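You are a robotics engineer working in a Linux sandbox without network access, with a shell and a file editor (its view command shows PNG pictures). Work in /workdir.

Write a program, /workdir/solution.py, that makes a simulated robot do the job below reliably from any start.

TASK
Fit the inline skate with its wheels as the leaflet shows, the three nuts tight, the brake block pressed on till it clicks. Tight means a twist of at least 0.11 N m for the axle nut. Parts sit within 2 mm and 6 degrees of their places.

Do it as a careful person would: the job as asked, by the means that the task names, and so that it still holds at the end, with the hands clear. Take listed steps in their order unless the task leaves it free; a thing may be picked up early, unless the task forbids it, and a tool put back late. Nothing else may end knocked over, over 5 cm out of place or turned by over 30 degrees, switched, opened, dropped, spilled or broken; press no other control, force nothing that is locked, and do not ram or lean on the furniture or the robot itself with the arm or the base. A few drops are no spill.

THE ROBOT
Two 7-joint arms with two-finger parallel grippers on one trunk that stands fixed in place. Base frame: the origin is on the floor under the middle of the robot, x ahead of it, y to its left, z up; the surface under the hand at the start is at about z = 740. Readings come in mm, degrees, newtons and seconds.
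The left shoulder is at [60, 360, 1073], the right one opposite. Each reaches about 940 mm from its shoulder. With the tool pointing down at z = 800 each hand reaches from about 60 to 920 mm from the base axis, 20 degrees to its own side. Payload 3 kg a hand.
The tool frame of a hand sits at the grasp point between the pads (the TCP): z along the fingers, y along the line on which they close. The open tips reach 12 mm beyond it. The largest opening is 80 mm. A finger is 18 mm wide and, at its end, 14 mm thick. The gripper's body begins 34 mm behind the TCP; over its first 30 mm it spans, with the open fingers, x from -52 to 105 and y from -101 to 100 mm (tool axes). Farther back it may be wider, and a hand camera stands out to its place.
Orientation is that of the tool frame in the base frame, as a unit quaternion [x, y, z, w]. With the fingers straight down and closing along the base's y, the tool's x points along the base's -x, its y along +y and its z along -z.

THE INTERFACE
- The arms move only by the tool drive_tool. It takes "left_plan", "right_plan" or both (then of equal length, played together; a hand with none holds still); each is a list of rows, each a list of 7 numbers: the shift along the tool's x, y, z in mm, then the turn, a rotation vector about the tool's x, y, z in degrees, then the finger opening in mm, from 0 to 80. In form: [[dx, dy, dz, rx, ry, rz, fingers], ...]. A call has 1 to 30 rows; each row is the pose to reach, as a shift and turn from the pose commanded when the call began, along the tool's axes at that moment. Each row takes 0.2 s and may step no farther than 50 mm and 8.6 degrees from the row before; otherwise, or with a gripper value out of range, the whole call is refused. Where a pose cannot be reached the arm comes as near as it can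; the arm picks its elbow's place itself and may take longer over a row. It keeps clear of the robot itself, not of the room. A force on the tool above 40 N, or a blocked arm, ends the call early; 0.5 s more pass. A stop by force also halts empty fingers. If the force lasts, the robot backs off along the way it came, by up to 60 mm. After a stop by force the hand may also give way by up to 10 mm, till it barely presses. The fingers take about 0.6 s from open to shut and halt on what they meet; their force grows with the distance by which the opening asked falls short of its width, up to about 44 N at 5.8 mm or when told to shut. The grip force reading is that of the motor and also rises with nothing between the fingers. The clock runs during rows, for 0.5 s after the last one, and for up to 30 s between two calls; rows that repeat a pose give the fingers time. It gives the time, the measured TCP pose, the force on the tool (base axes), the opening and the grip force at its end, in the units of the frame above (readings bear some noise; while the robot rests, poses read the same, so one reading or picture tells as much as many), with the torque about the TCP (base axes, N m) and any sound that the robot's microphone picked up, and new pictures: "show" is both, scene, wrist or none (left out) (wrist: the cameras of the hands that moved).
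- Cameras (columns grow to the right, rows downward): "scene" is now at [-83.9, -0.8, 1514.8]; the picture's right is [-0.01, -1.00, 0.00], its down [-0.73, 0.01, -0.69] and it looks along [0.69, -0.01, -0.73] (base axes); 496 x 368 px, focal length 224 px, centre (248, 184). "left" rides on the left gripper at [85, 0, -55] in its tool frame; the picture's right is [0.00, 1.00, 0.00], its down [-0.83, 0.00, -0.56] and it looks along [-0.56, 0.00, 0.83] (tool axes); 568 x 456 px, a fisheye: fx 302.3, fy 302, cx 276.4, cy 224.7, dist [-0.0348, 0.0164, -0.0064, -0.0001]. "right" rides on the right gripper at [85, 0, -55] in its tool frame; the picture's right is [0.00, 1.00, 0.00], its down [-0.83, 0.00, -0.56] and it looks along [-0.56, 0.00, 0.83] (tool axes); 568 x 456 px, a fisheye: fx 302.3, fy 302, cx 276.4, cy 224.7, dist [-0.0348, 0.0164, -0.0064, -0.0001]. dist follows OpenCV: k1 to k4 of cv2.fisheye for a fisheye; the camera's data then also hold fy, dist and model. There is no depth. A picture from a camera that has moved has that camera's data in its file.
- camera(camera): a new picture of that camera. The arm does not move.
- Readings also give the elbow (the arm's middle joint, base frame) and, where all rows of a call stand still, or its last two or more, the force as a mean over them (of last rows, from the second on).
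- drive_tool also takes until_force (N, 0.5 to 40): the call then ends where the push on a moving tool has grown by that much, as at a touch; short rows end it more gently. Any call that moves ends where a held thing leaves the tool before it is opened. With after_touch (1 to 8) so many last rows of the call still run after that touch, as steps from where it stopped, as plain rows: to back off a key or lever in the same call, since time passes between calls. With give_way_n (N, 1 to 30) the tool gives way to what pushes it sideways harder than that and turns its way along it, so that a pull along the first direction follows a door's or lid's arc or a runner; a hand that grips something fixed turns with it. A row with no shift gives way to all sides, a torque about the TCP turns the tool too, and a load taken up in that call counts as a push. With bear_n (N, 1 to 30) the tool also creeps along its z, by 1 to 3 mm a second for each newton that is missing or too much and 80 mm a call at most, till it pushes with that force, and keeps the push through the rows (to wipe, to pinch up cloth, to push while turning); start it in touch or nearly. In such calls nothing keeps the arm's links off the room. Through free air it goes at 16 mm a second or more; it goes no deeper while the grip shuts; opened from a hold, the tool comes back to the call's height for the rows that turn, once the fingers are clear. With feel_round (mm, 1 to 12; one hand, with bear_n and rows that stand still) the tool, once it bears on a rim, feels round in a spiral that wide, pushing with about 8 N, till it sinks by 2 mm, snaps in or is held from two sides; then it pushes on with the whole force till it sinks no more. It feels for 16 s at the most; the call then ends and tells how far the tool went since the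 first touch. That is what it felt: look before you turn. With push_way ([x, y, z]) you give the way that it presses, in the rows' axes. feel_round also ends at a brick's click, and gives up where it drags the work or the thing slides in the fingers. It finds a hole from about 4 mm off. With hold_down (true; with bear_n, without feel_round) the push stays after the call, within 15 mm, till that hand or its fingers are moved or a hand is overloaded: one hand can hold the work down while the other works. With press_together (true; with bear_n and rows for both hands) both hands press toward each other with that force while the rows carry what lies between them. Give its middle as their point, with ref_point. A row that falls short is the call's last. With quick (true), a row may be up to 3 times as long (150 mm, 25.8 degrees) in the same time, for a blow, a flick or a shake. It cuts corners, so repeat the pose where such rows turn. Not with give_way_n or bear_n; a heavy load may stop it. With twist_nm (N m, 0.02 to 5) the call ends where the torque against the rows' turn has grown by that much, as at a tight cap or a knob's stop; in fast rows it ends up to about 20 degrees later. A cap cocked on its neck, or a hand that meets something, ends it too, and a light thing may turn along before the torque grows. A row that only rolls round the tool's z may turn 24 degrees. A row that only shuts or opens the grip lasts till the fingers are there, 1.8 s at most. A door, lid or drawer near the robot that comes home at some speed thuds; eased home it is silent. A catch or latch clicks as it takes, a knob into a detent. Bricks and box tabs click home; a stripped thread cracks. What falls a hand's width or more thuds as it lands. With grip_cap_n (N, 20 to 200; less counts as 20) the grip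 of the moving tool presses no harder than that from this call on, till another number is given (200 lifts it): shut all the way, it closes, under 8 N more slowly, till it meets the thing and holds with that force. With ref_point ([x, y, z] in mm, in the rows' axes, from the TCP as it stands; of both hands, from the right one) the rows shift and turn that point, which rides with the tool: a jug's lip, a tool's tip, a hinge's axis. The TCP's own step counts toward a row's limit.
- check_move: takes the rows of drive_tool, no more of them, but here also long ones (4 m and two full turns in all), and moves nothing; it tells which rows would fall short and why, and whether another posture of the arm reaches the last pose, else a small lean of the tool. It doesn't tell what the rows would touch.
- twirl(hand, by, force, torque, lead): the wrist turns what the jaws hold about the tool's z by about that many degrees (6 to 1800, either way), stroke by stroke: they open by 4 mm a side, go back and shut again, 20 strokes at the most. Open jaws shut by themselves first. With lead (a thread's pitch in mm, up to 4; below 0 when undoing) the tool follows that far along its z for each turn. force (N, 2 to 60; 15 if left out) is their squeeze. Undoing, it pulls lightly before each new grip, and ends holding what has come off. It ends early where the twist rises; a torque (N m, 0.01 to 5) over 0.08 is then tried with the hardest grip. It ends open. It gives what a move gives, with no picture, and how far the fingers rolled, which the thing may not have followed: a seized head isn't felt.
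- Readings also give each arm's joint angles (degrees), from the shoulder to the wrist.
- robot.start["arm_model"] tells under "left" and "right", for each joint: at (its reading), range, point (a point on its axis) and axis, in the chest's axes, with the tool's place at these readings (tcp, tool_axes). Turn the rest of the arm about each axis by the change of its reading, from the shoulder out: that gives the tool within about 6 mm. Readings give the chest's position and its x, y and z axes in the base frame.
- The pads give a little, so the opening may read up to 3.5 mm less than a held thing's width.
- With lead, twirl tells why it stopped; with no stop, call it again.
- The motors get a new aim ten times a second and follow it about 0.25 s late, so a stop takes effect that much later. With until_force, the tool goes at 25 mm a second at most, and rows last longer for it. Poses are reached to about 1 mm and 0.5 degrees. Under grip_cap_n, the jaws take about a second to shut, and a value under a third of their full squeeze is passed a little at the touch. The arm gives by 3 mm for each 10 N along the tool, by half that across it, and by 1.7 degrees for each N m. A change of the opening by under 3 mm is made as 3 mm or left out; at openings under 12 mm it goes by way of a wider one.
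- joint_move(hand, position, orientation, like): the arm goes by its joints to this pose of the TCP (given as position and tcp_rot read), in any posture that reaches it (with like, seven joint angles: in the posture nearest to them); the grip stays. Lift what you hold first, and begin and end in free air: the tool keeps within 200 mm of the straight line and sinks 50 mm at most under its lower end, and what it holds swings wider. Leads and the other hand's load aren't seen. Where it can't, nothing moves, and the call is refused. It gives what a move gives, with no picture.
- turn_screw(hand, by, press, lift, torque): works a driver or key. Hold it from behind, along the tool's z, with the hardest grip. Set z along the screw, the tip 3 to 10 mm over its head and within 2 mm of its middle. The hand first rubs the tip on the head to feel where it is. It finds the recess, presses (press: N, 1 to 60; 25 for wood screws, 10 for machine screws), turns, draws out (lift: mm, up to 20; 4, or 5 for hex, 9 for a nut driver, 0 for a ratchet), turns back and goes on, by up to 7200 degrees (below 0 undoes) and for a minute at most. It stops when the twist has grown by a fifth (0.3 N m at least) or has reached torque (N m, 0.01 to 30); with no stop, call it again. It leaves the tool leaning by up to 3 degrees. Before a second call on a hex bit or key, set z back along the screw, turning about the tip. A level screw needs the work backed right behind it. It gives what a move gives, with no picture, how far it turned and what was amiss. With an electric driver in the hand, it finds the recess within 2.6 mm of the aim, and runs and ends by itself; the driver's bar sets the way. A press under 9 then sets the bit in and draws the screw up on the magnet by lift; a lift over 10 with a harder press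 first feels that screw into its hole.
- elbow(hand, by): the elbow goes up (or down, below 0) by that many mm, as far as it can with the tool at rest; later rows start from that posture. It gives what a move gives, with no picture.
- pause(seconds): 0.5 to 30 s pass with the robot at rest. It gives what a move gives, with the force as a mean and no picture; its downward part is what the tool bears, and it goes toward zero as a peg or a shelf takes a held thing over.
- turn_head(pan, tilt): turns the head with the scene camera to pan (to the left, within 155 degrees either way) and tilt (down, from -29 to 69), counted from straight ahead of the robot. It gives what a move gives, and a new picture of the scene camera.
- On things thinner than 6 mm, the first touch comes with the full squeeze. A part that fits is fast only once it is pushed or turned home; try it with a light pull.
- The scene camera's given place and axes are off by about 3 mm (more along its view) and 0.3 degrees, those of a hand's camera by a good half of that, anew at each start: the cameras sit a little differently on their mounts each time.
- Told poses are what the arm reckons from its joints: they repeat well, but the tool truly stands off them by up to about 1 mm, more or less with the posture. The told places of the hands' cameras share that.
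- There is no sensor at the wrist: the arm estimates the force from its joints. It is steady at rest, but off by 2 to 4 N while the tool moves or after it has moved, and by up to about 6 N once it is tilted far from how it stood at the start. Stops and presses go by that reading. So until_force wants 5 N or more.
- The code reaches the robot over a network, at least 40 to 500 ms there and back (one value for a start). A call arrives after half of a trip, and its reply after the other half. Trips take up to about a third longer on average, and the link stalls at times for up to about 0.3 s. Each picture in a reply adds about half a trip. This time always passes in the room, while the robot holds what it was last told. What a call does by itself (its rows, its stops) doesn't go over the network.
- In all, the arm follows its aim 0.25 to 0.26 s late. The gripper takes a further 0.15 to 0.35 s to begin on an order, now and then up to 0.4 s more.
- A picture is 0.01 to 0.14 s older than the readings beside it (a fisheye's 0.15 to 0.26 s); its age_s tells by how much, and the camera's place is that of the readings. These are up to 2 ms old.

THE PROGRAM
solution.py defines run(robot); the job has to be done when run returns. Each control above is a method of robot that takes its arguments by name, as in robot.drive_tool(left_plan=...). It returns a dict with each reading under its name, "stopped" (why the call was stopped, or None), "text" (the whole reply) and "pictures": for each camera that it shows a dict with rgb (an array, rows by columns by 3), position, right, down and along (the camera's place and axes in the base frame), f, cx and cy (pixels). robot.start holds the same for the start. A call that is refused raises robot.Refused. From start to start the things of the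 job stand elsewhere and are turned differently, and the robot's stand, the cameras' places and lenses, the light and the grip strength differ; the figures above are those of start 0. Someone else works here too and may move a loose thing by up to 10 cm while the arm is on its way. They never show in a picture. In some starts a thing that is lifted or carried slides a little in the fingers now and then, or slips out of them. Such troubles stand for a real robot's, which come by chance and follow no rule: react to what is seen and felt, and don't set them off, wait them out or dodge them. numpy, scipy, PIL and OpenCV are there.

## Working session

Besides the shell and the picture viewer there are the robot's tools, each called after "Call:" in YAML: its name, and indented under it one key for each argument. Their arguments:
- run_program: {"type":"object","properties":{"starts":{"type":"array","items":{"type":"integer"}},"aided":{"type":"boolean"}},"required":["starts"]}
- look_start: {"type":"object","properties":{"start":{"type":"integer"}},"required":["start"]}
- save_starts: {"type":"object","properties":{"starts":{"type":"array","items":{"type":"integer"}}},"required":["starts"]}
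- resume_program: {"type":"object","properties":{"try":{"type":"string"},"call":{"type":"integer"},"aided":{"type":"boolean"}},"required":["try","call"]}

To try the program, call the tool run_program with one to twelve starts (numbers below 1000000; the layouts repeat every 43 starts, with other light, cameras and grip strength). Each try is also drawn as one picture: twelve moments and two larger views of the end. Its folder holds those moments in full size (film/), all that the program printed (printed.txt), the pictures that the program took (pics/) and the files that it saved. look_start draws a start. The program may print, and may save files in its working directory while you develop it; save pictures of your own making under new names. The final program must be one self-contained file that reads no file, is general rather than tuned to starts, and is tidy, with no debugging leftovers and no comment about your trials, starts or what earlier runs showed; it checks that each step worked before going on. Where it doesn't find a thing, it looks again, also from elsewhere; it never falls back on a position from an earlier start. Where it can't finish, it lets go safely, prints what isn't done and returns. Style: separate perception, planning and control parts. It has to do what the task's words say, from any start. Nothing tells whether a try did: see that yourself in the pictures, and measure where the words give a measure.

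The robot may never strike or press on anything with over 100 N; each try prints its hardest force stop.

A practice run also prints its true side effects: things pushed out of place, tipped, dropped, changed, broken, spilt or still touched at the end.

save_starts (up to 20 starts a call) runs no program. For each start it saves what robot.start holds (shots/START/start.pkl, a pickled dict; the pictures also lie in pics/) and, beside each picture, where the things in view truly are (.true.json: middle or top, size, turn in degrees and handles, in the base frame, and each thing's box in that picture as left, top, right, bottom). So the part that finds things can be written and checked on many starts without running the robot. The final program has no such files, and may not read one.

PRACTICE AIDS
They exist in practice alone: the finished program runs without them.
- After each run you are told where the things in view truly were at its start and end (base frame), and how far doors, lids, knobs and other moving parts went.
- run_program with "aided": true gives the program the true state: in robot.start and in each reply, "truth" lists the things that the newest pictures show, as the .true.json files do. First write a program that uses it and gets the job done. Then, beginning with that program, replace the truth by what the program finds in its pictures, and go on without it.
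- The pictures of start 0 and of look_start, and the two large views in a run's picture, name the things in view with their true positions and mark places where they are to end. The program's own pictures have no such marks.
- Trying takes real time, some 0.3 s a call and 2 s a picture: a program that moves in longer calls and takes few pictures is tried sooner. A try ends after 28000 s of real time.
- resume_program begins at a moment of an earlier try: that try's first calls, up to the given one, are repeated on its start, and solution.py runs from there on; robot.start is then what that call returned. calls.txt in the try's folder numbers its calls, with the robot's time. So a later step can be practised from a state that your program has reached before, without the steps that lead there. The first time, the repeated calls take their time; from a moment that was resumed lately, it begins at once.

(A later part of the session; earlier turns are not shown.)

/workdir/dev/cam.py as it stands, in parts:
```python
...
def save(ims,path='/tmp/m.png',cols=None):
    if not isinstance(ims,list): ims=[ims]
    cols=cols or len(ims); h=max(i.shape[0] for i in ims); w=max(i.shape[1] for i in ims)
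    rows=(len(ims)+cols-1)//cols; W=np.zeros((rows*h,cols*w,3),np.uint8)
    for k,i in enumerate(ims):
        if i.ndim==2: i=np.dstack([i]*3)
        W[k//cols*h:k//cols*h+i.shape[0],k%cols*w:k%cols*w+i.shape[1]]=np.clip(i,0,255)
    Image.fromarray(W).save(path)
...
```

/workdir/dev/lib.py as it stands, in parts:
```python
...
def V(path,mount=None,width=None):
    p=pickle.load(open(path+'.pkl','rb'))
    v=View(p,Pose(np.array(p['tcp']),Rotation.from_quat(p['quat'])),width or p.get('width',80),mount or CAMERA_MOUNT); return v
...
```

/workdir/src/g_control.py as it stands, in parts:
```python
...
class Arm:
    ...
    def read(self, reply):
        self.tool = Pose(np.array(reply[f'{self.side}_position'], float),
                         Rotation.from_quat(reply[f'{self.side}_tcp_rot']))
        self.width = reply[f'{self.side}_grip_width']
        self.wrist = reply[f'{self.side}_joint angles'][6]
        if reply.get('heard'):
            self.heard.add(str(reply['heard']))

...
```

```bash
cd /workdir && cat src/f_plan.py src/g_control.py
```

```text
# ---------------------------------------------------------------------------------------------
# Planning
# ---------------------------------------------------------------------------------------------

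EXACT_REACH, ROUGH_REACH = 12.0, 5.0    # reach to spare for fitting, and for merely moving parts
YAWS = np.arange(-60, 120, 15)


def shoulder_of(side):
    return SHOULDER * vec(1, SIDES[side], 1)


def reach_to_spare(side, tool):
    """How much farther an arm could stretch with its tool at this pose."""
    wrist = tool.to_local(shoulder_of(side)) + WRIST_BACK * UP
    return ARM_LENGTH - np.hypot(wrist[2], np.hypot(wrist[0], wrist[1]) - WRIST_OFFSET)


def finger_points(opening, sections=FINGER_SECTIONS):
    return np.array([(x, side * (opening / 2 + y), z) for z, half, span in sections
                     for x in (-half, 0.0, half) for y in span for side in (-1, 1)])


def body_points(kind):
    """Points on the rims of a part, in its own frame."""
    return np.vstack([circle(kind.width / 2, z, 12) + vec(y=y) for z in (-kind.height / 2, kind.height / 2)
                      for y in np.linspace(-kind.length / 2, kind.length / 2, 1 + int(kind.length / 20))])


@dataclass(frozen=True, eq=False)
class Load:
    """A part in a hand."""
    kind: Kind
    pose: Pose              # in the tool's frame
    width: float            # what the opening reads on it


def hand_points(opening, load=None):
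    if load is None:
        return np.vstack([HAND_BODY, finger_points(opening)])
    return np.vstack([HAND_BODY, finger_points(load.width), load.pose.to_world(body_points(load.kind))])


@dataclass(eq=False)
class Post:
    """An axle or the brake stud, with the steps that are done on it."""
    name: str
    tip: Pose
    bare: Shape
    done: list = field(default_factory=list)

    def shape(self):
        """What shows of it now."""
        shape = self.bare
        for step in self.done:
            if step is PLATE_STEP:
                top = step.seat + PLATE.height / 2
                shape = (replace(THREAD, drums=((3, top, -0.8),)) + HOLE.raised(top)
                         + Shape(lines=plate_edges(-8, 8)).raised(step.seat))
            else:
                shape += step.kind.shape.raised(step.seat)
        return shape

    def height_of(self, point):
        return point[2] - self.tip.position[2]

    def point_at(self, height):
        return self.tip.to_world(height * UP)


class Site:
    """Where the kit is, what still lies about, and what a hand has to keep clear of."""

    def __init__(self, kit):
        self.kit = kit
        self.things = [Thing(kind, kit.compose(Pose(place))) for kind, place in PEGGED + [(PLATE, PLATE_REST)]]
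        self.axles = [Post(name, kit.compose(Pose(tip, SKATE_LEAN)), AXLE) for name, tip in AXLE_TIPS.items()]
        self.stud = Post('brake stud', kit.compose(Pose(STUD_TIP, SKATE_LEAN)), STUD)

    def of_kind(self, kind):
        return [thing for thing in self.things if thing.kind is kind]

    def side_of(self, point):
        return 'left' if self.kit.to_local(point)[1] > 20 else 'right'

    @staticmethod
    def inside(places, box, margin=0.0):
        x, y = places[..., 0], places[..., 1]
        return (box[0] - margin < x) & (x < box[1] + margin) & (box[2] - margin < y) & (y < box[3] + margin)

    def may_hold_parts(self, places):
        """Which places of the kit's frame are not covered by the skate."""
        return ~np.any([self.inside(places, box) for box in SKATE], axis=0)

    def height_over_floor(self, points):
        """How far the lowest of some points lies above the board or the table."""
        places = self.kit.to_local(points)
        return np.min(places[:, 2] + BOARD_THICKNESS * ~self.inside(places, BOARD, 3.0))

    def obstacles(self, without=None):
        """Columns in the kit's frame: middle x and y, half sizes, corner radius and height."""
        columns = [((x0 + x1) / 2, (y0 + y1) / 2, (x1 - x0) / 2, (y1 - y0) / 2, 0, height)
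                   for x0, x1, y0, y1, height in SKATE + RAILS + SURROUNDINGS]
        columns += [(x, y, 0, 0, 5, 14) for x, y in PEGS
                    if without is None or apart(self.kit.to_local(without.pose.position), (x, y)) > 4]
        for thing in self.things:
            if thing is not without:
                top = self.kit.to_local(thing.pose.to_world(body_points(thing.kind)))[:, 2].max()
                for y in np.linspace(-0.5, 0.5, 1 + int(thing.kind.length / 20)) * thing.kind.length:
                    x, y, _ = self.kit.to_local(thing.pose.to_world(vec(y=y)))
                    columns.append((x, y, 0, 0, thing.kind.width / 2, top))
        return np.array(columns, float)

    def clearance(self, points, obstacles):
        """The least distance from some points to the obstacles; below zero inside one."""
        places = self.kit.to_local(points)[:, None]
        beyond = np.abs(places[..., :2] - obstacles[:, :2]) - obstacles[:, 2:4]
        beside = np.linalg.norm(np.maximum(beyond, 0), axis=-1) + np.minimum(beyond.max(axis=-1), 0) - obstacles[:, 4]
        above = places[..., 2] - obstacles[:, 5]
        return np.min(np.where((beside > 0) & (above > 0), np.hypot(beside, above), np.maximum(beside, above)))


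def plan_route(site, start, goal, points):
    """Waypoints that take the points of a hand to a goal over the top of everything in the way."""
    obstacles = site.obstacles()
    wanted = np.clip(site.clearance(goal.to_world(points), obstacles) - 1, 3.0, 12.0)
    routes = []
    for height in np.arange(min(start.position[2], goal.position[2]), site.kit.position[2] + 175, 12.0):
        first, last = (pose.raised_to(max(height, pose.position[2])) for pose in (start, goal))
        room = min(site.clearance(pose.to_world(points), obstacles) for pose in [first] + between(first, last, 12, 8))
        routes.append((min(room, wanted), -height, [first, last, goal]))
        if room >= wanted:
            break
    return max(routes, key=lambda route: route[:2])[2] if routes else [goal]


def plan_viewpoint(site, side, tool, points):
    """The pose nearest to a wanted one that an arm reaches with its hand clear."""
    obstacles = site.obstacles()
    inward = at_height(shoulder_of(side) - tool.position, 0.0)
    for _ in range(60):
        if reach_to_spare(side, tool) < ROUGH_REACH:
            tool = tool.shifted(4 * inward / np.linalg.norm(inward))
        elif site.clearance(tool.to_world(points), obstacles) < 8:
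            tool = tool.shifted(site.kit.rotation.apply(vec(-2, 0, 4)))
        else:
            break
    return tool


def plan_views(site, side, target, rotation, offsets, points):
    """Poses from which to look at a target. An offset's y counts toward the arm's own side."""
    heading = turn('z', heading_of(rotation))
    own_side = np.sign(heading.inv().apply(shoulder_of(side) - target)[1])
    for offset in offsets:
        yield plan_viewpoint(site, side, Pose(target + heading.apply(vec(1, own_side, 1) * offset), rotation), points)


@dataclass(frozen=True, eq=False)
class Grasp:
    side: str
    tool: Pose
    opening: float
    exact: bool             # whether the part can go from this grasp straight onto the skate
    release: float          # the pitch at which it comes nearest to standing upright
    from_floor: bool        # whether the part is so flat that the fingertips must touch down first
    cost: float

    @property
    def viewing(self):
        """The rotation from which to look at the part: the grasp's own, unless that leans back."""
        heading = heading_of(self.tool.rotation)
        leans_back = turn('z', -heading).apply(self.tool.axis)[0] < -0.05
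        return facing_down(heading) if leans_back else self.tool.rotation


def grasp_rotations(site, thing):
    """The ways to hold a thing: a rotation, whether it is exact, the release pitch and a cost."""
    if thing.kind.length:
        yaw = (thing.pose.yaw + 90 - YAWS[0]) % 180 + YAWS[0]
        for roll in (7.0, 0.0, -7.0):
            yield turn('z', yaw) * turn('x', roll) * facing_down(), True, 0.0, 0.0
        return
    tilt, axis = thing.pose.tilt, thing.pose.axis
    yaws = YAWS + site.kit.yaw
    if tilt < LEVEL:
        for yaw in yaws:
            for pitch in (0.0, 10.0, 18.0, PITCH_RANGE[1]):
                yield facing_down(yaw, pitch), pitch == 0, pitch, 0.03 * abs(yaw - site.kit.yaw) + 0.1 * pitch
        return
    if tilt < 170:
        way = np.degrees(np.arctan2(axis[1], axis[0]))
        yaws = [(way + off - YAWS[0]) % 180 + YAWS[0] for off in (0, -8, 8)]
    for yaw in yaws:
        lean = np.degrees(np.arctan2(turn('z', -yaw).apply(axis)[0], axis[2]))
        for pitch in np.arange(PITCH_RANGE[0], PITCH_RANGE[1] + 1, 12.5):
            for swing in (lean, lean - 360 * np.sign(lean)):
                release = np.clip(pitch + swing, *PITCH_RANGE)
                left_over = abs(pitch + swing - release)
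                yield facing_down(yaw, pitch), False, release, 0.5 * left_over + 0.05 * abs(pitch)


def plan_grasp(site, thing, fitter):
    """The best grasp on a thing that the arm on the fitter's side is to fit, or None."""
    kind, obstacles, grasps = thing.kind, site.obstacles(without=thing), []
    for rotation, exact, release, cost in grasp_rotations(site, thing):
        level = thing.pose.tilt < LEVEL
        back = UP if kind.length else -rotation.apply(UP)
        wanted = Pose(thing.pose.position + back * (kind.grip if level else 5.0), rotation)
        for opening in (kind.width + 14, kind.width + 8):
            gap = site.height_over_floor(wanted.to_world(finger_points(opening, FINGER_SECTIONS[:1])))
            tool = wanted.shifted(UP * max(0.0, 1.0 - gap))
            lowest_pad = tool.to_world(TIP * UP)[2] + 0.5 * kind.width * abs(rotation.apply(vec(y=1))[2])
            if lowest_pad > thing.pose.position[2] + max(kind.height / 2 - 3, 0.5):
                continue
            room = site.clearance(tool.to_world(hand_points(opening)), obstacles)
            price = cost + 2.0 * max(0.0, 8 - room) + 10 * max(0.0, 2 - room) + 0.5 * (kind.width + 14 - opening)
            for side in SIDES:
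                spare = reach_to_spare(side, tool)
                if spare > ROUGH_REACH:
                    direct = exact and side == fitter and spare > EXACT_REACH
                    detour = 0 if direct else 25 + 5 * (side != site.side_of(tool.position))
                    grasps.append(Grasp(side, tool, opening, direct, release, gap < 1 and kind.height < 5,
                                        price + detour + 20 / spare))
    return min(grasps, key=lambda grasp: grasp.cost, default=None)


def plan_set_down(site, side, start, load, pitch, fitter):
    """A pose that puts a load on a free place of the board where the fitter can take it, or None."""
    kind, obstacles, options = load.kind, site.obstacles(), []
    empty, loaded = hand_points(kind.width + 14), hand_points(0.0, load)
    margin = max(kind.width / 2 - 5, 20)
    places = [site.kit.to_world(vec(x, y)) for x in np.arange(BOARD[0] + margin, 230, 20) for y in range(-390, 400, 20)]
    for place in sorted(places, key=lambda place: apart(place, start.position)):
        regrasp = Pose(place + UP * (kind.height / 2 + kind.grip), facing_down(site.kit.yaw))
        if reach_to_spare(fitter, regrasp) < EXACT_REACH + 18:
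            continue
        room = min(site.clearance(regrasp.to_world(empty), obstacles),
                   site.clearance(place + body_points(kind), obstacles) - 8)
        for yaw in site.kit.yaw + np.array([0, -30, 30, -60, 60, 90]) if room > 3 else ():
            rotation = facing_down(yaw, pitch)
            tool = Pose(place - rotation.apply(load.pose.position), rotation)
            tool = tool.shifted(-UP * site.height_over_floor(tool.to_world(loaded)))
            if reach_to_spare(side, tool) > EXACT_REACH:
                least = min(room, site.clearance(tool.to_world(empty), obstacles))
                options.append((least, tool))
                if least > 12:
                    return tool
    return max(options, key=lambda option: option[0], default=(0, None))[1]


def come_to_rest(site, kind, pose):
    """How a part will lie once it is let go on the board at this pose."""
    tilt = 90 * round(pose.tilt / 90)
    way = np.degrees(np.arctan2(pose.axis[1], pose.axis[0])) if tilt == 90 else pose.yaw
    height = (kind.width if tilt == 90 else kind.height) / 2
    return Pose(at_height(pose.position, site.kit.position[2] + height), turn('z', way) * turn('y', tilt))


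def choose_fitter(site, kind, post):
    """The arm that is to fit a part: the one on the parts' side, if it reaches the post."""
    over_post = Pose(post.point_at(10.0), facing_down(site.kit.yaw))
    near = [site.side_of(thing.pose.position) for thing in site.of_kind(kind)]
    return max(SIDES, key=lambda side: (min(reach_to_spare(side, over_post), EXACT_REACH), near.count(side)))


# ---------------------------------------------------------------------------------------------
# Control
# ---------------------------------------------------------------------------------------------

ROWS_PER_CALL = 30
TOUCH_FORCE, GIVE_WAY_FORCE, PROD_FORCE = 5.0, 3.0, 30.0
STROKE = 240.0


class Interrupted(Exception):
    """A move was stopped by something in the way, or the hand lost what it held."""


class Arm:
    """One arm. It keeps the pose that it was last told, from which all rows are counted."""

    def __init__(self, robot, side):
        self.robot, self.side = robot, side
        self.mount, self.load, self.heard = CAMERA_MOUNT, None, set()
        self.read(robot.start)
        self.aim, self.opening = self.tool, WIDEST

    def read(self, reply):
        self.tool = Pose(np.array(reply[f'{self.side}_position'], float),
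                         Rotation.from_quat(reply[f'{self.side}_tcp_rot']))
        self.width = reply[f'{self.side}_grip_width']
        self.wrist = reply[f'{self.side}_joint angles'][6]
        if reply.get('heard'):
            self.heard.add(str(reply['heard']))

    @property
    def height(self):
        return self.tool.position[2]

    @property
    def load_pose(self):
        return self.tool.compose(self.load.pose)

    def play(self, stages, **options):
        """Runs through pairs of a pose and an opening. Tells whether it ended on an awaited touch."""
        for first in range(0, len(stages), ROWS_PER_CALL):
            part = stages[first:first + ROWS_PER_CALL]
            steps = [(self.aim.relative(pose), opening) for pose, opening in part]
            rows = [[*step.position.tolist(), *step.rotation.as_rotvec(degrees=True).tolist(), float(opening)]
                    for step, opening in steps]
            reply = self.robot.drive_tool(**{f'{self.side}_plan': rows}, **options)
            self.read(reply)
            self.aim, self.opening = part[-1]
            stopped = reply['stopped'] or ''
            touched = 'until_force' in options and 'as much as was asked' in stopped
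            if touched:
                self.aim = min((pose for pose, _ in part), key=lambda pose: abs(pose.position[2] - self.height))
                self.aim = self.aim.raised_to(self.height)
            elif stopped or 'bear_n' in options or np.linalg.norm(self.aim.position - self.tool.position) > 3:
                self.aim = self.tool
            if self.load and ('left the tool' in stopped or self.width < self.load.width - 6):
                lost, self.load = self.load, None
                raise Interrupted(f'the {lost.kind.name} slipped out of the {self.side} hand')
            if touched:
                return True
            if stopped:
                raise Interrupted(f'the {self.side} arm was stopped: {stopped}')
        return False

    def move(self, *waypoints, opening=None, step=45.0):
        """Goes through some poses and comes to rest at the last."""
        poses = [self.aim]
        for waypoint in waypoints:
            if not np.allclose(waypoint.position, poses[-1].position) or waypoint.rotation is not poses[-1].rotation:
                poses += between(poses[-1], waypoint, step, 8.0)
        opening = self.opening if opening is None else opening
        self.play([(pose, opening) for pose in poses[1:] + poses[-1:]])

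    def settle(self, goal):
        """Goes to a pose, then corrects its aim until the tool reads as standing there."""
        self.move(goal)
        for _ in range(4):
            miss = goal.position - self.tool.position
            twist = (goal.rotation * self.tool.rotation.inv()).as_rotvec(degrees=True)
            if np.hypot(*miss[:2]) < 0.32 and np.abs(twist[:2]).max() < 0.7 and abs(twist[2]) < 0.4:
                return
            aim = nudged(self.aim, 0.8 * np.concatenate([at_height(miss, 0.0), twist]))
            aside = nudged(aim, np.array([2.0, 2.0, 0.0, 0.0, 0.0, 1.2]))     # small steps are swallowed
            self.play([(pose, self.opening) for pose in (aside, aim, aim)])

    def rise(self, by, step=45.0):
        self.move(self.aim.shifted(by * UP), step=step)

    def lower(self, slowly, then=0.0, axis=UP):
        """Goes down along an axis, first slowly and then faster, until it touches something."""
        halfway, end = self.aim.shifted(-slowly * axis), self.aim.shifted(-(slowly + then) * axis)
        poses = between(self.aim, halfway, 2.0, 8.0) if slowly > 0 else []
        poses += between(halfway, end, 5.0, 8.0) if then > 0 else []
        return self.play([(pose, self.opening) for pose in poses + [end]], until_force=TOUCH_FORCE)

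    def bear(self, force, done=lambda: False):
        """Pushes down, giving way sideways, until done or until the tool sinks no more."""
        for _ in range(6):
            before = self.height
            self.play([(self.aim, self.opening)] * 8, bear_n=force, give_way_n=GIVE_WAY_FORCE)
            if done() or before - self.height < 0.5:
                return

    def set_fingers(self, opening):
        self.play([(self.aim, opening)] * 2)

    def release(self, gap=5.0):
        load, self.load = self.load, None
        self.set_fingers(load.kind.width + gap)

    def look(self):
        picture = self.robot.camera(camera=self.side)['pictures'][self.side]
        return View(picture, self.tool, self.width, self.mount)

    def middle_heading(self):
        """The yaw at which the wrist is in the middle of its range."""
        return heading_of(self.tool.rotation) + self.wrist - WRIST_MIDDLE

    def stroke(self, middle, opening):
        """Takes a new grip on a nut and turns it clockwise by one stroke, following its thread."""
        here = self.aim
        start = Pose(here.position, turn('z', middle + STROKE / 2 - heading_of(here.rotation)) * here.rotation)
        end = Pose(here.position - UP * THREAD_PITCH * STROKE / 360, turn('z', -STROKE) * start.rotation)
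        self.play([(pose, opening) for pose in [here] + between(here, start, 5.0, 22.0) + [start]]
                  + [(pose, 0.0) for pose in [start, start] + between(start, end, 5.0, 22.0)])

    def twirl(self, by):
        """Turns a nut on clockwise. Tells whether it reached the tightening torque."""
        reply = self.robot.twirl(hand=self.side, by=by, force=15, torque=TIGHTENING_TORQUE, lead=THREAD_PITCH)
        self.read(reply)
        self.aim, self.opening = self.tool, self.width
        return 'torque asked for' in (reply['stopped'] or '')
```

```bash
cd /workdir && cat src/h_job.py; cat dev/lib.py; ls runs | tail -50
```

```text
# ---------------------------------------------------------------------------------------------
# The job
# ---------------------------------------------------------------------------------------------

PARKING = vec(430.0, 480.0, 1000.0)
KIT_LOOKOUTS = ((560, 220), (620, 80), (660, 300), (480, 380), (480, 20), (700, -100))
SURVEY = ((40, 260, 168, -20), (130, 345, 168, -20), (230, 255, 150, 0), (230, 365, 150, 0))
WIDER_SURVEY = ((50, 80, 168, -20), (20, 400, 168, -20), (150, 190, 175, -10), (150, 440, 175, -10))
PART_VIEWS = ((45, 45, 55), (0, 0, 36), (20, -50, 55), (65, 0, 65))     # from the top of the part
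POST_VIEWS = ((20, 38, 45), (20, -38, 45), (50, 0, 50), (-5, 0, 45))    # from the tip of the post
HOPS = [vec()] + [radius * turn('z', way).apply(vec(1.0)) for radius, ways in (
    (1.0, (0, 180, 90, 270)), (1.9, (0, 180, 45, 225, 135, 315, 90, 270))) for way in ways]
SEATED = 1.2                # a part that stands no prouder than this is home


class Unfinished(Exception):
    """The job cannot go on."""


class Job:
    def __init__(self, robot):
        self.arms = {side: Arm(robot, side) for side in SIDES}
        self.site = None
        self.parked = set()
        self.to_fit = {kind: kind.count for kind in (BEARING, SPACER, WHEEL, PLATE, WASHER, NUT, BLOCK)}
        self.to_do = [(step, axle) for step in (LOWER_BEARING, SPACER_STEP, WHEEL_STEP, UPPER_BEARING)
                      for axle in AXLE_TIPS]
        self.to_do += [(PLATE_STEP, 'middle axle')]
        self.to_do += [(step, axle) for step in (WASHER_STEP, NUT_STEP) for axle in AXLE_TIPS]
        self.to_do += [(BLOCK_STEP, 'brake stud')]

    def work(self):
        self.set_up()
        posts = {post.name: post for post in self.site.axles + [self.site.stud]}
        while self.to_do:
            step, name = self.to_do[0]
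            self.fit(step, posts[name])
            self.to_do.pop(0)

    def wind_up(self):
        """Puts down what is still held, and takes both hands clear."""
        for arm in self.arms.values():
            try:
                if arm.load:
                    self.set_down(arm, 0.0, arm.side)
                self.park(arm)
            except (Interrupted, Unfinished) as trouble:
                print(f'The {arm.side} hand could not withdraw: {trouble}')

    # Getting about

    def travel(self, arm, goal, opening=None):
        """Takes a hand to a pose; an empty one sets its opening once it has risen."""
        self.parked.discard(arm.side)
        if self.site is None:
            arm.move(goal)
            return
        points = hand_points(max(arm.opening, opening or 0.0), arm.load)
        first, *rest = plan_route(self.site, arm.aim, goal, points)
        if opening is not None and first.position[2] > arm.aim.position[2] + 1 and rest:
            arm.move(first)
        arm.move(first, *rest, opening=opening)

    def park(self, arm):
        if arm.side not in self.parked:
            self.travel(arm, Pose(PARKING * vec(1, SIDES[arm.side], 1), facing_down()), WIDEST)
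            self.parked.add(arm.side)

    def use(self, side):
        """The arm of a side, once the other one is out of its way."""
        for other in self.arms.values():
            if other.side != side:
                self.park(other)
        return self.arms[side]

    def view_from(self, arm, tool, opening=None):
        self.travel(arm, tool, opening)
        return arm.look()

    # Finding the kit and its parts

    def set_up(self):
        left = self.use('left')
        for x, y in KIT_LOOKOUTS:
            kit = find_kit(self.view_from(left, Pose(vec(x, y, TABLE_HEIGHT + 210), facing_down(0, -25))))
            if kit:
                break
        else:
            raise Unfinished('the board with the bearings is nowhere to be seen')
        self.site = Site(kit)
        rings = [place for kind, place in PEGGED if kind is BEARING]
        self.site = Site(self.calibrate_arm(left, BEARING.shape, rings, kit))
        right = self.use('right')
        self.survey(right, [self.survey_pose('right', spot) for spot in SURVEY], (WHEEL, NUT, BLOCK))
        plate = self.examine(right, self.site.of_kind(PLATE)[0], facing_down(kit.yaw), WIDEST)
        if plate is None:
            self.search(PLATE, right, kit.position)
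        for plate in self.site.of_kind(PLATE):
            holes = [vec(0, y, PLATE.height / 2) for y in (-80, 0, 80)]
            self.calibrate_arm(right, HOLE, holes, plate.pose)
        for kind in (WHEEL, NUT, BLOCK):
            if len(self.site.of_kind(kind)) < kind.count:
                self.search(kind, right)

    def feel_board(self, arm):
        """The height of the board, as this arm feels it at a free place."""
        site, points = self.site, hand_points(20.0)
        spots = [Pose(site.kit.to_world(vec(x, SIDES[arm.side] * y, TIP)), facing_down(site.kit.yaw))
                 for y in (150, 130, 180, 240, 310) for x in (-15, 15, 45)]
        for spot in spots:
            if site.clearance(spot.to_world(points), site.obstacles()) > 14:
                self.travel(arm, spot.shifted(20 * UP), 20.0)
                touched = arm.lower(30.0)
                height = arm.height - TIP
                arm.rise(30.0)
                if touched and abs(height - site.kit.position[2]) < 7:
                    return height
        raise Unfinished('the board is not where it was seen')

    def calibrate_arm(self, arm, shape, marks, frame):
        """Finds how an arm's camera sits, from a pattern on the board. Returns the pattern's frame."""
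        board = self.feel_board(arm)
        over_board = frame.position[2] - self.site.kit.position[2]
        rests = (0.0, PLATE.height / 2, PLATE_REST[2])
        frame = frame.raised_to(board + min(rests, key=lambda rest: abs(rest - over_board)))
        middle, views = at_height(frame.to_world(np.mean(marks, axis=0)), board), []
        for yaws, height in (((-55, 0, 55, 110), 72), ((80, 25, -30), 95)):
            for yaw in self.site.kit.yaw + np.array(yaws):
                tool = Pose(middle + turn('z', yaw).apply(vec(25, 0, height)), facing_down(yaw))
                views.append(self.view_from(arm, plan_viewpoint(self.site, arm.side, tool, hand_points(WIDEST)), WIDEST))
            result = calibrate(views, shape, marks, frame)
            if result:
                arm.mount = result[0]
                return result[1]
        raise Unfinished(f'the {arm.side} camera could not be calibrated')

    def survey_pose(self, side, spot):
        x, y, z, pitch = spot
        return Pose(self.site.kit.to_world(vec(x, SIDES[side] * y, z)), facing_down(self.site.kit.yaw, pitch))

    def survey(self, arm, tools, kinds):
        """Looks from some poses, and notes the parts of these kinds that are not known yet."""
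        site = self.site
        views = [self.view_from(arm, plan_viewpoint(site, arm.side, tool, hand_points(WIDEST)), WIDEST) for tool in tools]
        for kind in kinds:
            for thing in detect(views, kind, site):
                if len(site.of_kind(kind)) < self.to_fit[kind] and all(
                        apart(thing.pose.position, known.pose.position) > 0.4 * (kind.width + known.kind.width)
                        for known in site.things):
                    site.things.append(thing)

    def search(self, kind, arm, near=None):
        """Looks for missing parts: first near a place, then over both halves of the board."""
        rounds = []
        if near is not None:
            kit = self.site.kit
            rounds.append((arm.side, [Pose(at_height(near, kit.position[2]) + kit.rotation.apply(offset),
                                           facing_down(kit.yaw, -15))
                                      for offset in ((-10, 0, 150), (50, 55, 150), (50, -55, 150))]))
        for side in sorted(SIDES, key=lambda side: side != arm.side):
            rounds += [(side, [self.survey_pose(side, spot) for spot in spots]) for spots in (SURVEY, WIDER_SURVEY)]
        for side, tools in rounds:
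            if len(self.site.of_kind(kind)) >= self.to_fit[kind]:
                return
            self.survey(self.use(side), tools, (kind,))

    def examine(self, arm, thing, rotation, opening):
        """Looks closely at a thing, and corrects what is known of it. Returns it, or None if it is gone."""
        site, kind, views = self.site, thing.kind, []
        top = thing.pose.position + UP * kind.height / 2
        for tool in plan_views(site, arm.side, top, rotation, PART_VIEWS, hand_points(opening)):
            views.append(self.view_from(arm, tool, opening))
            if len(views) >= 2:
                fit = recognise(views[-3:], kind, thing.pose, 8.0, 6.0)
                still_there = refine(views[-1:], kind.shape, fit.pose, np.zeros(6)).support > 0.25
                if fit.support > CLEAR_SUPPORT and still_there or fit.support < 0.2:
                    break
        site.things.remove(thing)
        if fit.support < FAINT_SUPPORT or not still_there:
            return None
        site.things.append(Thing(kind, fit.pose))
        return site.things[-1]

    # Handling parts

    def fetch(self, kind, fitter):
        """Gets a part upright into the fitter's hand, by way of the board where need be."""
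        site, chosen = self.site, None
        for _ in range(12):
            if not site.of_kind(kind):
                self.search(kind, self.arms[fitter])
            options = [(plan_grasp(site, thing, fitter), thing) for thing in site.of_kind(kind)
                       if thing is chosen or chosen not in site.things]
            grasp, thing = min((option for option in options if option[0]),
                               key=lambda option: option[0].cost, default=(None, None))
            if grasp is None:
                raise Unfinished(f'no {kind.name} is to be found within reach')
            arm = self.use(grasp.side)
            try:
                chosen = self.examine(arm, thing, grasp.viewing, grasp.opening)
                if chosen is None:
                    self.search(kind, arm, thing.pose.position)
                    continue
                grasp = plan_grasp(site, chosen, fitter)
                if grasp and grasp.side == arm.side and self.pick(arm, chosen, grasp):
                    if grasp.exact:
                        return arm
                    chosen = self.set_down(arm, grasp.release, fitter)
            except Interrupted as trouble:
                self.recover(arm, trouble, fitter)
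                self.search(kind, arm, arm.tool.position)
        raise Unfinished(f'no {kind.name} could be picked up')

    def pick(self, arm, thing, grasp):
        """Takes a thing up. Tells whether the hand holds it."""
        kind = thing.kind
        top = thing.pose.to_world(body_points(kind))[:, 2].max()
        approach = top + 8 - grasp.tool.to_world(finger_points(grasp.opening))[:, 2].min()
        hover = grasp.tool.shifted(approach * UP)
        self.travel(arm, hover, grasp.opening)
        arm.settle(hover)
        if grasp.from_floor:
            arm.lower(approach + 3)
        else:
            arm.lower(0.0, approach)
        if arm.height < grasp.tool.position[2] + 2.5:
            arm.set_fingers(0.0)
            if 0.78 * kind.width < arm.width < kind.width + 2:
                self.site.things.remove(thing)
                held = arm.tool.relative(thing.pose)
                held = held if kind.length else Pose(held.position * vec(1, 0, 1), held.rotation)
                arm.load = Load(kind, held, arm.width)
                arm.move(*(arm.aim.shifted(height * UP) for height in (6, 12, 20, 40)))
                self.check_load(arm, [arm.look()])
                return True
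            arm.set_fingers(grasp.opening)
        arm.rise(approach + 15)
        return False

    @staticmethod
    def check_load(arm, views):
        """Corrects what is known of how the part sits in the hand."""
        load = arm.load
        views = [view.carried_to(arm.tool) for view in views]
        slack = 1.0 if load.kind.length else 0.0
        for reach, rise in ((2.5, slack), (10.0, 2.0)):
            fit = locate(views, load.kind.shape, arm.load_pose, reach, rise, slack, slack)
            if fit.support > FAINT_SUPPORT:
                arm.load = Load(load.kind, arm.tool.relative(fit.pose), arm.width)
                return

    def set_down(self, arm, pitch, fitter):
        """Puts the held part on a free place of the board. Returns it as a thing that lies there."""
        kind = arm.load.kind
        tool = plan_set_down(self.site, arm.side, arm.tool, arm.load, pitch, fitter)
        if tool is None:
            raise Unfinished(f'there is no room to put the {kind.name} down')
        self.travel(arm, tool.shifted(8 * UP))
        arm.lower(14.0)
        pose = arm.load_pose
        arm.release(8.0)
        arm.rise(kind.height + 20)
        self.site.things.append(Thing(kind, come_to_rest(self.site, kind, pose)))
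        return self.site.things[-1]

    def recover(self, arm, trouble, fitter):
        """Gets a hand clear and empty after a move went wrong."""
        print(f'Trying again, as {trouble}')
        arm.rise(max(self.site.kit.position[2] + 110 - arm.height, 0.0))
        if arm.load:
            self.set_down(arm, 0.0, fitter)

    # Fitting parts

    def fit(self, step, post):
        """Does one step of the leaflet on one post, and checks it."""
        fitter = choose_fitter(self.site, step.kind, post)
        for _ in range(4):
            arm = self.fetch(step.kind, fitter)
            try:
                height = self.thread(arm, step, post)
                if height is None:
                    self.set_down(arm, 0.0, fitter)
            except Interrupted as trouble:
                dropped_at = None if arm.load else arm.tool.position
                self.recover(arm, trouble, fitter)
                height = None if dropped_at is None else self.find_on_post(arm, step, post)
                if height is None:
                    self.search(step.kind, arm, dropped_at)
            if height is not None:
                break
        else:
            raise Unfinished(f'the {step.name} does not go onto the {post.name}')
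        self.to_fit[step.kind] -= 1
        if step is NUT_STEP:
            self.screw_down(arm, post, height)
        elif step.prod is not None or height - step.seat > SEATED:
            self.push_home(arm, step, post, height)
        for each in self.site.axles if step is PLATE_STEP else [post]:
            each.done.append(step)

    def sight_post(self, arm, post):
        """Measures where a post stands now. Returns the views."""
        views, points = [], hand_points(arm.opening, arm.load)
        tools = list(plan_views(self.site, arm.side, post.tip.position, facing_down(self.site.kit.yaw), POST_VIEWS, points))
        tools[:2] = sorted(tools[:2], key=lambda tool: apart(tool.position, arm.tool.position))
        for tool in tools:
            views.append(self.view_from(arm, tool))
            if len(views) >= 2 and measure_post(views, post, 4.0 * (len(views) - 1)) > 0.42:
                return views
        if measure_post(views, post, 25.0) > 0.3:
            return views
        raise Unfinished(f'the {post.name} is not to be seen')

    def line_up_plate(self, arm):
        """Measures all three axles from beside them. Returns where the plate goes and the tool's rotation."""
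        site, rotation = self.site, arm.aim.rotation
        middle, toe, heel = site.axles
        towards = np.sign(site.kit.rotation.inv().apply(rotation.apply(vec(1.0)))[1])
        points = hand_points(0.0, arm.load)
        views = [self.view_from(arm, plan_viewpoint(site, arm.side, Pose(
            middle.tip.position + site.kit.rotation.apply(vec(-45, -towards * y, 45)), rotation), points))
            for y in (-5, 50, 105)]
        for axle in site.axles:
            near = sorted(views, key=lambda view: apart(view.camera.position, axle.tip.position))
            if measure_post(near[:2], axle, 4.0) < 0.3:
                raise Unfinished(f'the {axle.name} is not to be seen')
        self.check_load(arm, views)
        line = heel.tip.position - toe.tip.position
        askew = (np.degrees(np.arctan2(-line[0], line[1])) - arm.aim.compose(arm.load.pose).yaw + 90) % 180 - 90
        centre = np.mean([axle.tip.position for axle in site.axles], axis=0)
        return Pose(centre, middle.tip.rotation), turn('z', askew) * arm.aim.rotation

    def thread(self, arm, step, post):
        """Puts the held part over a post and lets go. Returns its height there, or None if it is still held."""
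        for hops in (HOPS[:1], HOPS):
            if step is PLATE_STEP:
                tip, rotation = self.line_up_plate(arm)
            else:
                views = self.sight_post(arm, post)
                if abs(arm.width - arm.load.width) > 0.35 or len(hops) > 1:
                    self.check_load(arm, views)
                tip, rotation = post.tip, facing_down(self.site.kit.yaw)
            for hop in hops:
                if self.try_on(arm, step, tip.shifted(hop), rotation):
                    height = post.height_of(arm.load_pose.position)
                    arm.release()
                    return height
        return None

    @staticmethod
    def try_on(arm, step, tip, rotation):
        """Lowers the held part over a tip. Tells whether it went on; if not, it is lifted clear again."""
        half = step.kind.height / 2

        def sunk():
            return tip.position[2] - arm.load_pose.position[2] + half

        above = Pose(tip.to_world((half + 3) * UP) - rotation.apply(arm.load.pose.position), rotation)
        arm.settle(above)
        arm.lower(8.0, max(half - step.seat - 3.0, 0.0), tip.axis)
        if step.press and (sunk() > 1.5 or step is BLOCK_STEP) and sunk() < half - step.seat - 0.7:
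            arm.bear(step.press, lambda: sunk() > half - step.seat - 0.7)
        if sunk() >= step.caught:
            return True
        arm.rise(sunk() + 3, step=4.0)
        return False

    def find_on_post(self, arm, step, post):
        """The height at which a part that was let fall sits on its post, or None if it does not."""
        views = [self.view_from(arm, tool, 40.0) for tool in plan_views(
            self.site, arm.side, post.tip.position, facing_down(self.site.kit.yaw), POST_VIEWS[:3], hand_points(40.0))]
        highest = step.kind.height / 2 - 1
        guess = Pose(post.point_at((step.seat + highest) / 2), post.tip.rotation)
        fit = locate(views, step.kind.shape, guess, 1.5, (highest - step.seat) / 2, 3.0)
        return post.height_of(fit.pose.position) if fit.support > 0.45 else None

    def feel_top(self, arm, step, post, height, opening):
        """Sets the fingertips on a part that sits at about this height. Returns a gauge of how proud it stands."""
        half = step.kind.height / 2
        above = Pose(post.point_at(height + half + TIP + 5), facing_down(self.site.kit.yaw))
        level = max(arm.aim.position[2], above.position[2])
        arm.move(arm.aim.raised_to(level), above.raised_to(level))
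        arm.move(above, opening=opening)
        arm.set_fingers(opening)
        arm.lower(8.0, max(height - step.seat, 0.0), post.tip.axis)
        return lambda: post.height_of(arm.tool.position) - TIP - half - step.seat

    def push_home(self, arm, step, post, height):
        """Pushes a part down onto its seat with the fingertips."""
        arm.heard.clear()
        for _ in range(3):
            proud = self.feel_top(arm, step, post, height, 12.0 if step.prod is None else step.prod)
            arm.bear(PROD_FORCE, lambda: bool(arm.heard) if step is BLOCK_STEP else proud() < 0.4)
            height = step.seat + proud()
            arm.rise(4.0)
            if arm.heard if step is BLOCK_STEP else height - step.seat < SEATED:
                return
        if height - step.seat > 1.8:
            raise Unfinished(f'the {step.name} on the {post.name} stands {height - step.seat:.1f} mm proud')

    def screw_down(self, arm, post, height):
        """Turns a nut down its thread until it is tight."""
        opening = NUT.width + 7
        around = Pose(post.point_at(height) + NUT.grip * UP, facing_down(self.site.kit.yaw))
        arm.move(around.raised_to(arm.aim.position[2]), opening=opening)
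        arm.settle(around)
        middle = arm.middle_heading()
        for _ in range(int(THREAD_TURNS * 360 / STROKE)):
            arm.stroke(middle, opening)
            if arm.width < NUT.width - 4:
                raise Unfinished(f'the nut is no longer on the {post.name}')
        arm.set_fingers(opening)
        for _ in range(5):
            arm.settle(Pose(at_height(around.position, arm.height), facing_down(middle)))
            if arm.twirl(480):
                break
        else:
            raise Unfinished(f'the nut on the {post.name} does not tighten')
        proud = self.feel_top(arm, NUT_STEP, post, NUT_STEP.seat + 2, 0.0)()
        arm.rise(10.0)
        if proud > 1.8:
            raise Unfinished(f'the nut on the {post.name} has jammed {proud:.1f} mm above its seat')


def run(robot):
    job = Job(robot)
    try:
        job.work()
    except (Unfinished, Interrupted, robot.Refused) as trouble:
        print(f'Stopped, as {trouble}.')
    job.wind_up()
    if job.to_do:
        print('Not done: ' + ', '.join(f'{step.name} on the {post}' for step, post in job.to_do) + '.')
    else:
        print('The skate is fitted.')
import sys,glob,os,pickle,time; sys.path.insert(0,'/workdir/dev')
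import cam
from copy import copy
from functools import cached_property
from clean import *
np.set_printoptions(suppress=True,precision=2,linewidth=200)
PP={0:(495,10),1:(495,10),2:(545,-140),3:(595,-40),4:(495,-40),5:(595,10),6:(545,10),7:(645,-40),8:(495,-90),9:(495,10),10:(595,-90),15:(545,-40)}
def V(path,mount=None,width=None):
    p=pickle.load(open(path+'.pkl','rb'))
    v=View(p,Pose(np.array(p['tcp']),Rotation.from_quat(p['quat'])),width or p.get('width',80),mount or CAMERA_MOUNT); return v
def draw(view,shape,pose,half=50,s=5,gam=0.7,mask=True):
    c=view.project(pose.position+UP*np.mean([r[1] for r in shape.rings])); o=c-half
    M=np.array([[s,0,-o[0]*s],[0,s,-o[1]*s]],float)
    im=cv2.warpAffine(cam.gam(view.picture['rgb'],gam),M,(2*half*s,2*half*s),flags=cv2.INTER_CUBIC)
    if mask:
        m=cv2.warpAffine(view.open_sight,M,(2*half*s,2*half*s)); e=cv2.morphologyEx((m>.5).astype(np.uint8),cv2.MORPH_GRADIENT,np.ones((2,2),np.uint8)); im[e>0]=(255,0,255)
    t=Trace(view,shape,pose)
    if len(t.runs):
      off,cl=t.offsets(pose)
      for r,a,b in zip(t.pixels(pose),off,cl):
        for q in r[1:3]: cv2.circle(im,tuple(((q-o)*s).round().astype(int).tolist()),1,(0,255,0) if abs(a)<.8 and b>.3 else (0,80,255),-1)
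    return im
M={k:Pose(a,Rotation.from_quat(b)) for k,(a,b) in pickle.load(open('/workdir/dev/mounts.pkl','rb')).items()}
def meanscore(data,sh):
    tot=n=0
    for vs,pose in data:
        for v in vs:
            t=Trace(v,sh,pose)
            if len(t.runs): tot+=t.scores(pose,np.zeros((1,3)))[0]; n+=len(t.runs)
    return tot/max(n,1)
def tune(mk,x,data,freedom,rounds=3,steps=(0.6,0.3,0.15)):
    x=dict(x)
    for st in steps[:rounds]:
        data=[(vs,refine(vs,mk(**x),p,freedom).pose) for vs,p in data]
        for k in x:
            c=[(meanscore(data,mk(**dict(x,**{k:x[k]+st*j}))),j) for j in (-2,-1,0,1,2)]
            x[k]=round(x[k]+st*max(c)[1],2)
    fits=[refine(vs,mk(**x),p,freedom) for vs,p in data]
    print(x,np.array([f.support for f in fits])); return x,fits
002_start1
003_start0
005_start0
006_start0
007_start0
008_start0
009_start0
010_start0
011_start0
012_start0
013_start0
014_start0
015_start0
016_start0
017_start0
018_start0
020_start1
020_start15
020_start4
020_start7
021_start10
021_start12
021_start2
021_start3
021_start5
021_start6
021_start8
021_start9
```

```bash
cd /workdir && ls start0/pics dev runs/021_start2 | head -120; cat dev/cam.py | head -60; nproc; free -g
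```

```text
dev:
ba0.py
base.py
build.sh
cam.py
clean.py
collect.py
fit0.py
g0.py
last.sh
lib.py
mounts.pkl

runs/021_start2:
bearing0_look.pkl
bearing0_pre.pkl
bearing1_look.pkl
bearing1_pre.pkl
calls.txt
film
film.png
ls0.pkl
pics
printed.txt
rs1.pkl
rs2.pkl
solution.py
spacer2_look.pkl
spacer2_pre.pkl
washer3_look.pkl
washer3_pre.pkl
wheel0_look.pkl
wheel0_pre.pkl
wheel1_look.pkl
wheel1_pre.pkl

start0/pics:
000_left.json
000_left.png
000_right.json
000_right.png
000_scene.json
000_scene.png
import numpy as np, cv2, pickle, json
from PIL import Image
def load(path):
    if path.endswith('.pkl'): return pickle.load(open(path,'rb'))
    d=json.load(open(path.replace('.png','.json')))
    d={k:(np.array(v) if isinstance(v,list) else v) for k,v in d.items()}
    d['rgb']=np.array(Image.open(path).convert('RGB'))
    return d
def axes(p):
    M=np.array([p['right'],p['down'],p['along']],float)
    U,_,V=np.linalg.svd(M); return U@V
def project(p,X):
    X=np.asarray(X,float); c=(X-p['position'])@axes(p).T
    if p.get('model')=='fisheye':
        r=np.hypot(c[...,0],c[...,1]); th=np.arctan2(r,c[...,2]); k=p['dist']; t2=th*th
        td=th*(1+t2*(k[0]+t2*(k[1]+t2*(k[2]+t2*k[3])))); s=td/np.maximum(r,1e-9)
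    else: s=1/c[...,2]
    return np.stack([p['cx']+p['f']*c[...,0]*s,p['cy']+p.get('fy',p['f'])*c[...,1]*s],-1)
def ray(p,uv):
    uv=np.asarray(uv,float); x=(uv[...,0]-p['cx'])/p['f']; y=(uv[...,1]-p['cy'])/p.get('fy',p['f'])
    if p.get('model')=='fisheye':
        td=np.hypot(x,y); th=td.copy(); k=p['dist']
        for _ in range(12):
            t2=th*th; th=td/(1+t2*(k[0]+t2*(k[1]+t2*(k[2]+t2*k[3]))))
        s=np.sin(th)/np.maximum(td,1e-9); c=np.stack([x*s,y*s,np.cos(th)],-1)
    else:
        c=np.stack([x,y,np.ones_like(x)],-1); c/=np.linalg.norm(c,axis=-1,keepdims=True)
    return c@axes(p)
def hit(p,uv,z):
    d=ray(p,uv); t=(z-p['position'][2])/d[...,2]
    return p['position']+d*t[...,None]
def patch(p,o,u,v,nu,nv,interp=cv2.INTER_CUBIC):
    j,i=np.meshgrid(np.arange(nu),np.arange(nv))
    X=np.array(o,float)+j[...,None]*np.array(u,float)+i[...,None]*np.array(v,float)
    uv=project(p,X).astype(np.float32)
    return cv2.remap(p['rgb'],uv[...,0],uv[...,1],interp)
def top(p,x0,x1,y0,y1,z,s=2.0,grid=0):
    # x up, y left
    im=patch(p,[x1,y1,z],[0,-1/s,0],[-1/s,0,0],int((y1-y0)*s),int((x1-x0)*s)).copy()
    if grid:
        for x in range(int(np.ceil(x0/grid))*grid,int(x1),grid):
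            r=min(int((x1-x)*s),im.shape[0]-1); im[r,::4]=(0,255,0); cv2.putText(im,str(x),(0,r),0,0.4,(255,0,255),1)
        for y in range(int(np.ceil(y0/grid))*grid,int(y1)+1,grid):
            c=int((y1-y)*s)
            if c<im.shape[1]: im[::4,c]=(0,255,0); cv2.putText(im,str(y),(c,10),0,0.4,(255,0,255),1)
    return im
def side(p,x,y0,y1,z0,z1,s=6.0,grid=0):
    im=patch(p,[x,y1,z1],[0,-1/s,0],[0,0,-1/s],int((y1-y0)*s),int((z1-z0)*s)).copy()
    if grid:
        for z in range(int(np.ceil(z0/grid))*grid,int(z1),grid):
            r=int((z1-z)*s)
            if r<im.shape[0]: im[r,::4]=(0,255,0); cv2.putText(im,str(z),(0,r),0,0.4,(255,0,255),1)
        for y in range(int(np.ceil(y0/grid))*grid,int(y1)+1,grid):
            c=int((y1-y)*s)
            if c<im.shape[1]: im[::4,c]=(0,255,0); cv2.putText(im,str(y),(c,10),0,0.4,(255,0,255),1)
    return im
def tri(obs):
    A=np.zeros((3,3)); b=np.zeros(3)
    for p,uv in obs:
        d=ray(p,np.array(uv,float)); P=np.eye(3)-np.outer(d,d); A+=P; b+=P@p['position']
2
               total        used        free      shared  buff/cache   available
Mem:               3           0           3           0           0           3
Swap:              0           0           0
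```

View /workdir/start0/pics/000_scene.png

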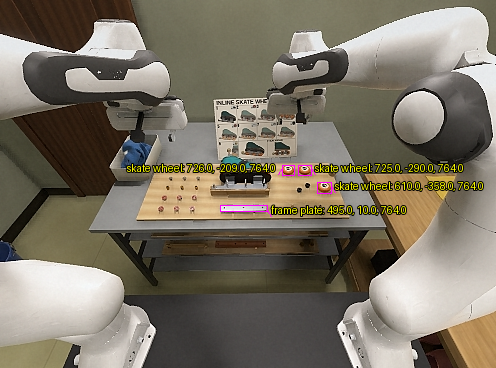

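```bash
cd /workdir && cat > /tmp/t.py <<'E'
exec(open('/workdir/dev/lib.py').read())
ims=[]
for s in ('020_start1','020_start15','020_start4','020_start7'):
    for n in ('rs1',):
        ims.append(V(f'runs/{s}/{n}').picture['rgb'])
cam.save(ims,cols=2)
E
python3 /tmp/t.py; ls runs/020_start1 | tr '\n' ' '; cat dev/collect.py | head -80
```

```text
bearing_above.pkl bearing_grip.pkl bearing_lift.pkl bearing_look.pkl bearing_low.pkl bearing_pre.pkl block6_above.pkl block6_grip.pkl block6_lift.pkl block6_look.pkl block6_low.pkl block6_pre.pkl calls.txt film film.png la0.pkl la1.pkl la2.pkl lc0.pkl lc1.pkl lc2.pkl ls0.pkl nut3_above.pkl nut3_pre.pkl nut4_above.pkl nut4_grip.pkl nut4_lift.pkl nut4_look.pkl nut4_low.pkl nut4_pre.pkl nut5_above.pkl nut5_pre.pkl pics plate_grip.pkl plate_lift.pkl plate_low.pkl plate_pre.pkl printed.txt ra0.pkl ra1.pkl ra2.pkl rc0.pkl rc1.pkl rc2.pkl rs0.pkl rs1.pkl rs2.pkl solution.py spacer_above.pkl spacer_grip.pkl spacer_lift.pkl spacer_look.pkl spacer_low.pkl spacer_pre.pkl spacerf_above.pkl spacerf_grip.pkl spacerf_lift.pkl spacerf_pre.pkl washer_above.pkl washer_grip.pkl washer_lift.pkl washer_look.pkl washer_low.pkl washer_pre.pkl washerf_above.pkl washerf_grip.pkl washerf_lift.pkl washerf_pre.pkl wheel0_above.pkl wheel0_grip.pkl wheel0_lift.pkl wheel0_look.pkl wheel0_low.pkl wheel0_pre.pkl wheel1_above.pkl wheel1_pre.pkl wheel2_above.pkl wheel2_pre.pkl import numpy as np, cv2, pickle
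from scipy.spatial.transform import Rotation as Rot
np.set_printoptions(suppress=True, precision=2, linewidth=200)

DOWN = Rot.from_quat([0, 1, 0, 0])
def down(yaw=0.0, pitch=0.0):
    return Rot.from_euler('z', yaw, degrees=True) * Rot.from_euler('y', -pitch, degrees=True) * DOWN

class Arm:
    def __init__(s, robot, side, g=None):
        s.r, s.side = robot, side
        s.take(robot.start); s.sync()
        s.g = g if g is not None else (0 if robot.start[side + '_grasp_force'] > 10 else s.width)
    def sync(s): s.cp, s.cR = s.p.copy(), s.R
    def take(s, rep):
        s.rep = rep
        s.p = np.array(rep[s.side + '_position'], float)
        s.R = Rot.from_quat(rep[s.side + '_tcp_rot'])
        s.width = rep[s.side + '_grip_width']
        s.F = np.array(rep[s.side + '_ft_force'])
        s.T = np.array(rep[s.side + '_torque'])
    def path(s, pts, **kw):
        rows = [[float(v) for v in np.r_[s.cR.inv().apply(np.array(p) - s.cp), (s.cR.inv() * R).as_rotvec(degrees=True), s.g]] for p, R in pts]
        s.take(s.r.drive_tool(**{s.side + '_plan': rows}, **kw))
        s.cp, s.cR = np.array(pts[-1][0], float), pts[-1][1]
        if s.rep['stopped'] or 'bear_n' in kw or 'give_way_n' in kw or np.linalg.norm(s.cp - s.p) > 2: s.sync()
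        return s.rep
    def go(s, p=None, R=None, g=None, step=45, hold=0, **kw):
        R = s.cR if R is None else R
        p = s.cp if p is None else np.array(p, float)
        s.g = s.g if g is None else g
        rv = (R * s.cR.inv()).as_rotvec(degrees=True)
        n = int(max(1, np.ceil(np.linalg.norm(p - s.cp) / step), np.ceil(np.linalg.norm(rv) / 8)))
        pts = [(s.cp + (p - s.cp) * k / n, Rot.from_rotvec(rv * k / n, degrees=True) * s.cR) for k in range(1, n + 1)]
        pts += pts[-1:] * hold
        for i in range(0, len(pts), 30):
            rep = s.path(pts[i:i + 30], **kw)
            if rep['stopped']: break
        return rep
    def snap(s, name):
        p = s.r.camera(camera=s.side)['pictures'][s.side]
        p = dict(p, tcp=s.p, quat=s.R.as_quat(), joints=s.rep[s.side + '_joint angles'])
        pickle.dump(p, open(name + '.pkl', 'wb'))
    def log(s, tag, text=False):
        print(tag, s.rep['t'], s.p, (s.R * DOWN.inv()).as_rotvec(degrees=True), 'F', s.F, 'T', s.T, s.width, s.rep[s.side + '_grasp_force'], s.rep['stopped'])
        if text:
            print('   ', [l for l in s.rep['text'].split('\n') if not l.startswith(('left', 'right', 'chest', 'head', 't:'))], [k for k in s.rep if not k.startswith(('left', 'right', 'chest', 'head'))])

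def truth(rep, name):
    return [(t['centre'], t['tilt']) for t in rep.get('truth', []) if t['name'] == name]
def fine(a, p, R=None, tol=0.3):
    p = np.array(p, float)
    a.go(p, R, hold=1)
    for i in range(4):
        e = p - a.p
        if np.linalg.norm(e[:2]) < tol: break
        t = a.cp + np.r_[e[:2], 0] * 0.8
        a.path([(t + [2.5, 2.5, 0], a.cR), (t, a.cR), (t, a.cR)])
def pick(a, p, w, R=None, up=860):
    p = np.array(p, float); R = down() if R is None else R
    a.go([*p[:2], max(a.cp[2], 800)], R, g=min(80, w + 14))
    fine(a, p + [0, 0, 16])
    a.go(a.cp - [0, 0, 16], step=10, hold=1); a.log('pregrip')
    a.go(g=0, hold=1); a.log('grip')
    a.go(a.cp + [0, 0, 12], step=6)
    a.go([*p[:2], up]); a.log('lifted')

def slack(side, p, R):
    sh = np.array([60, 360 if side == 'left' else -360, 1073.]); a = R.apply([0, 0, -1.])
    v = np.array(p) + 207 * a - sh; al = v @ a
    return 719.4 - np.hypot(al, np.linalg.norm(v - al * a) - 88)
def snap(a, name):
    rep = a.r.camera(camera=a.side); p = rep['pictures'][a.side]
    tr = [t for t in rep['truth'] if 'centre' in t]
    pickle.dump(dict(p, tcp=a.p, quat=a.R.as_quat(), width=a.width, truth=tr), open(name + '.pkl', 'wb'))
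    return tr
def near(tr, name, p):
    c = [t for t in tr if t['name'] == name]
    return min(c, key=lambda t: np.linalg.norm(np.array(t['centre'][:2]) - p[:2])) if c else None
def reach(a, p, R):
```

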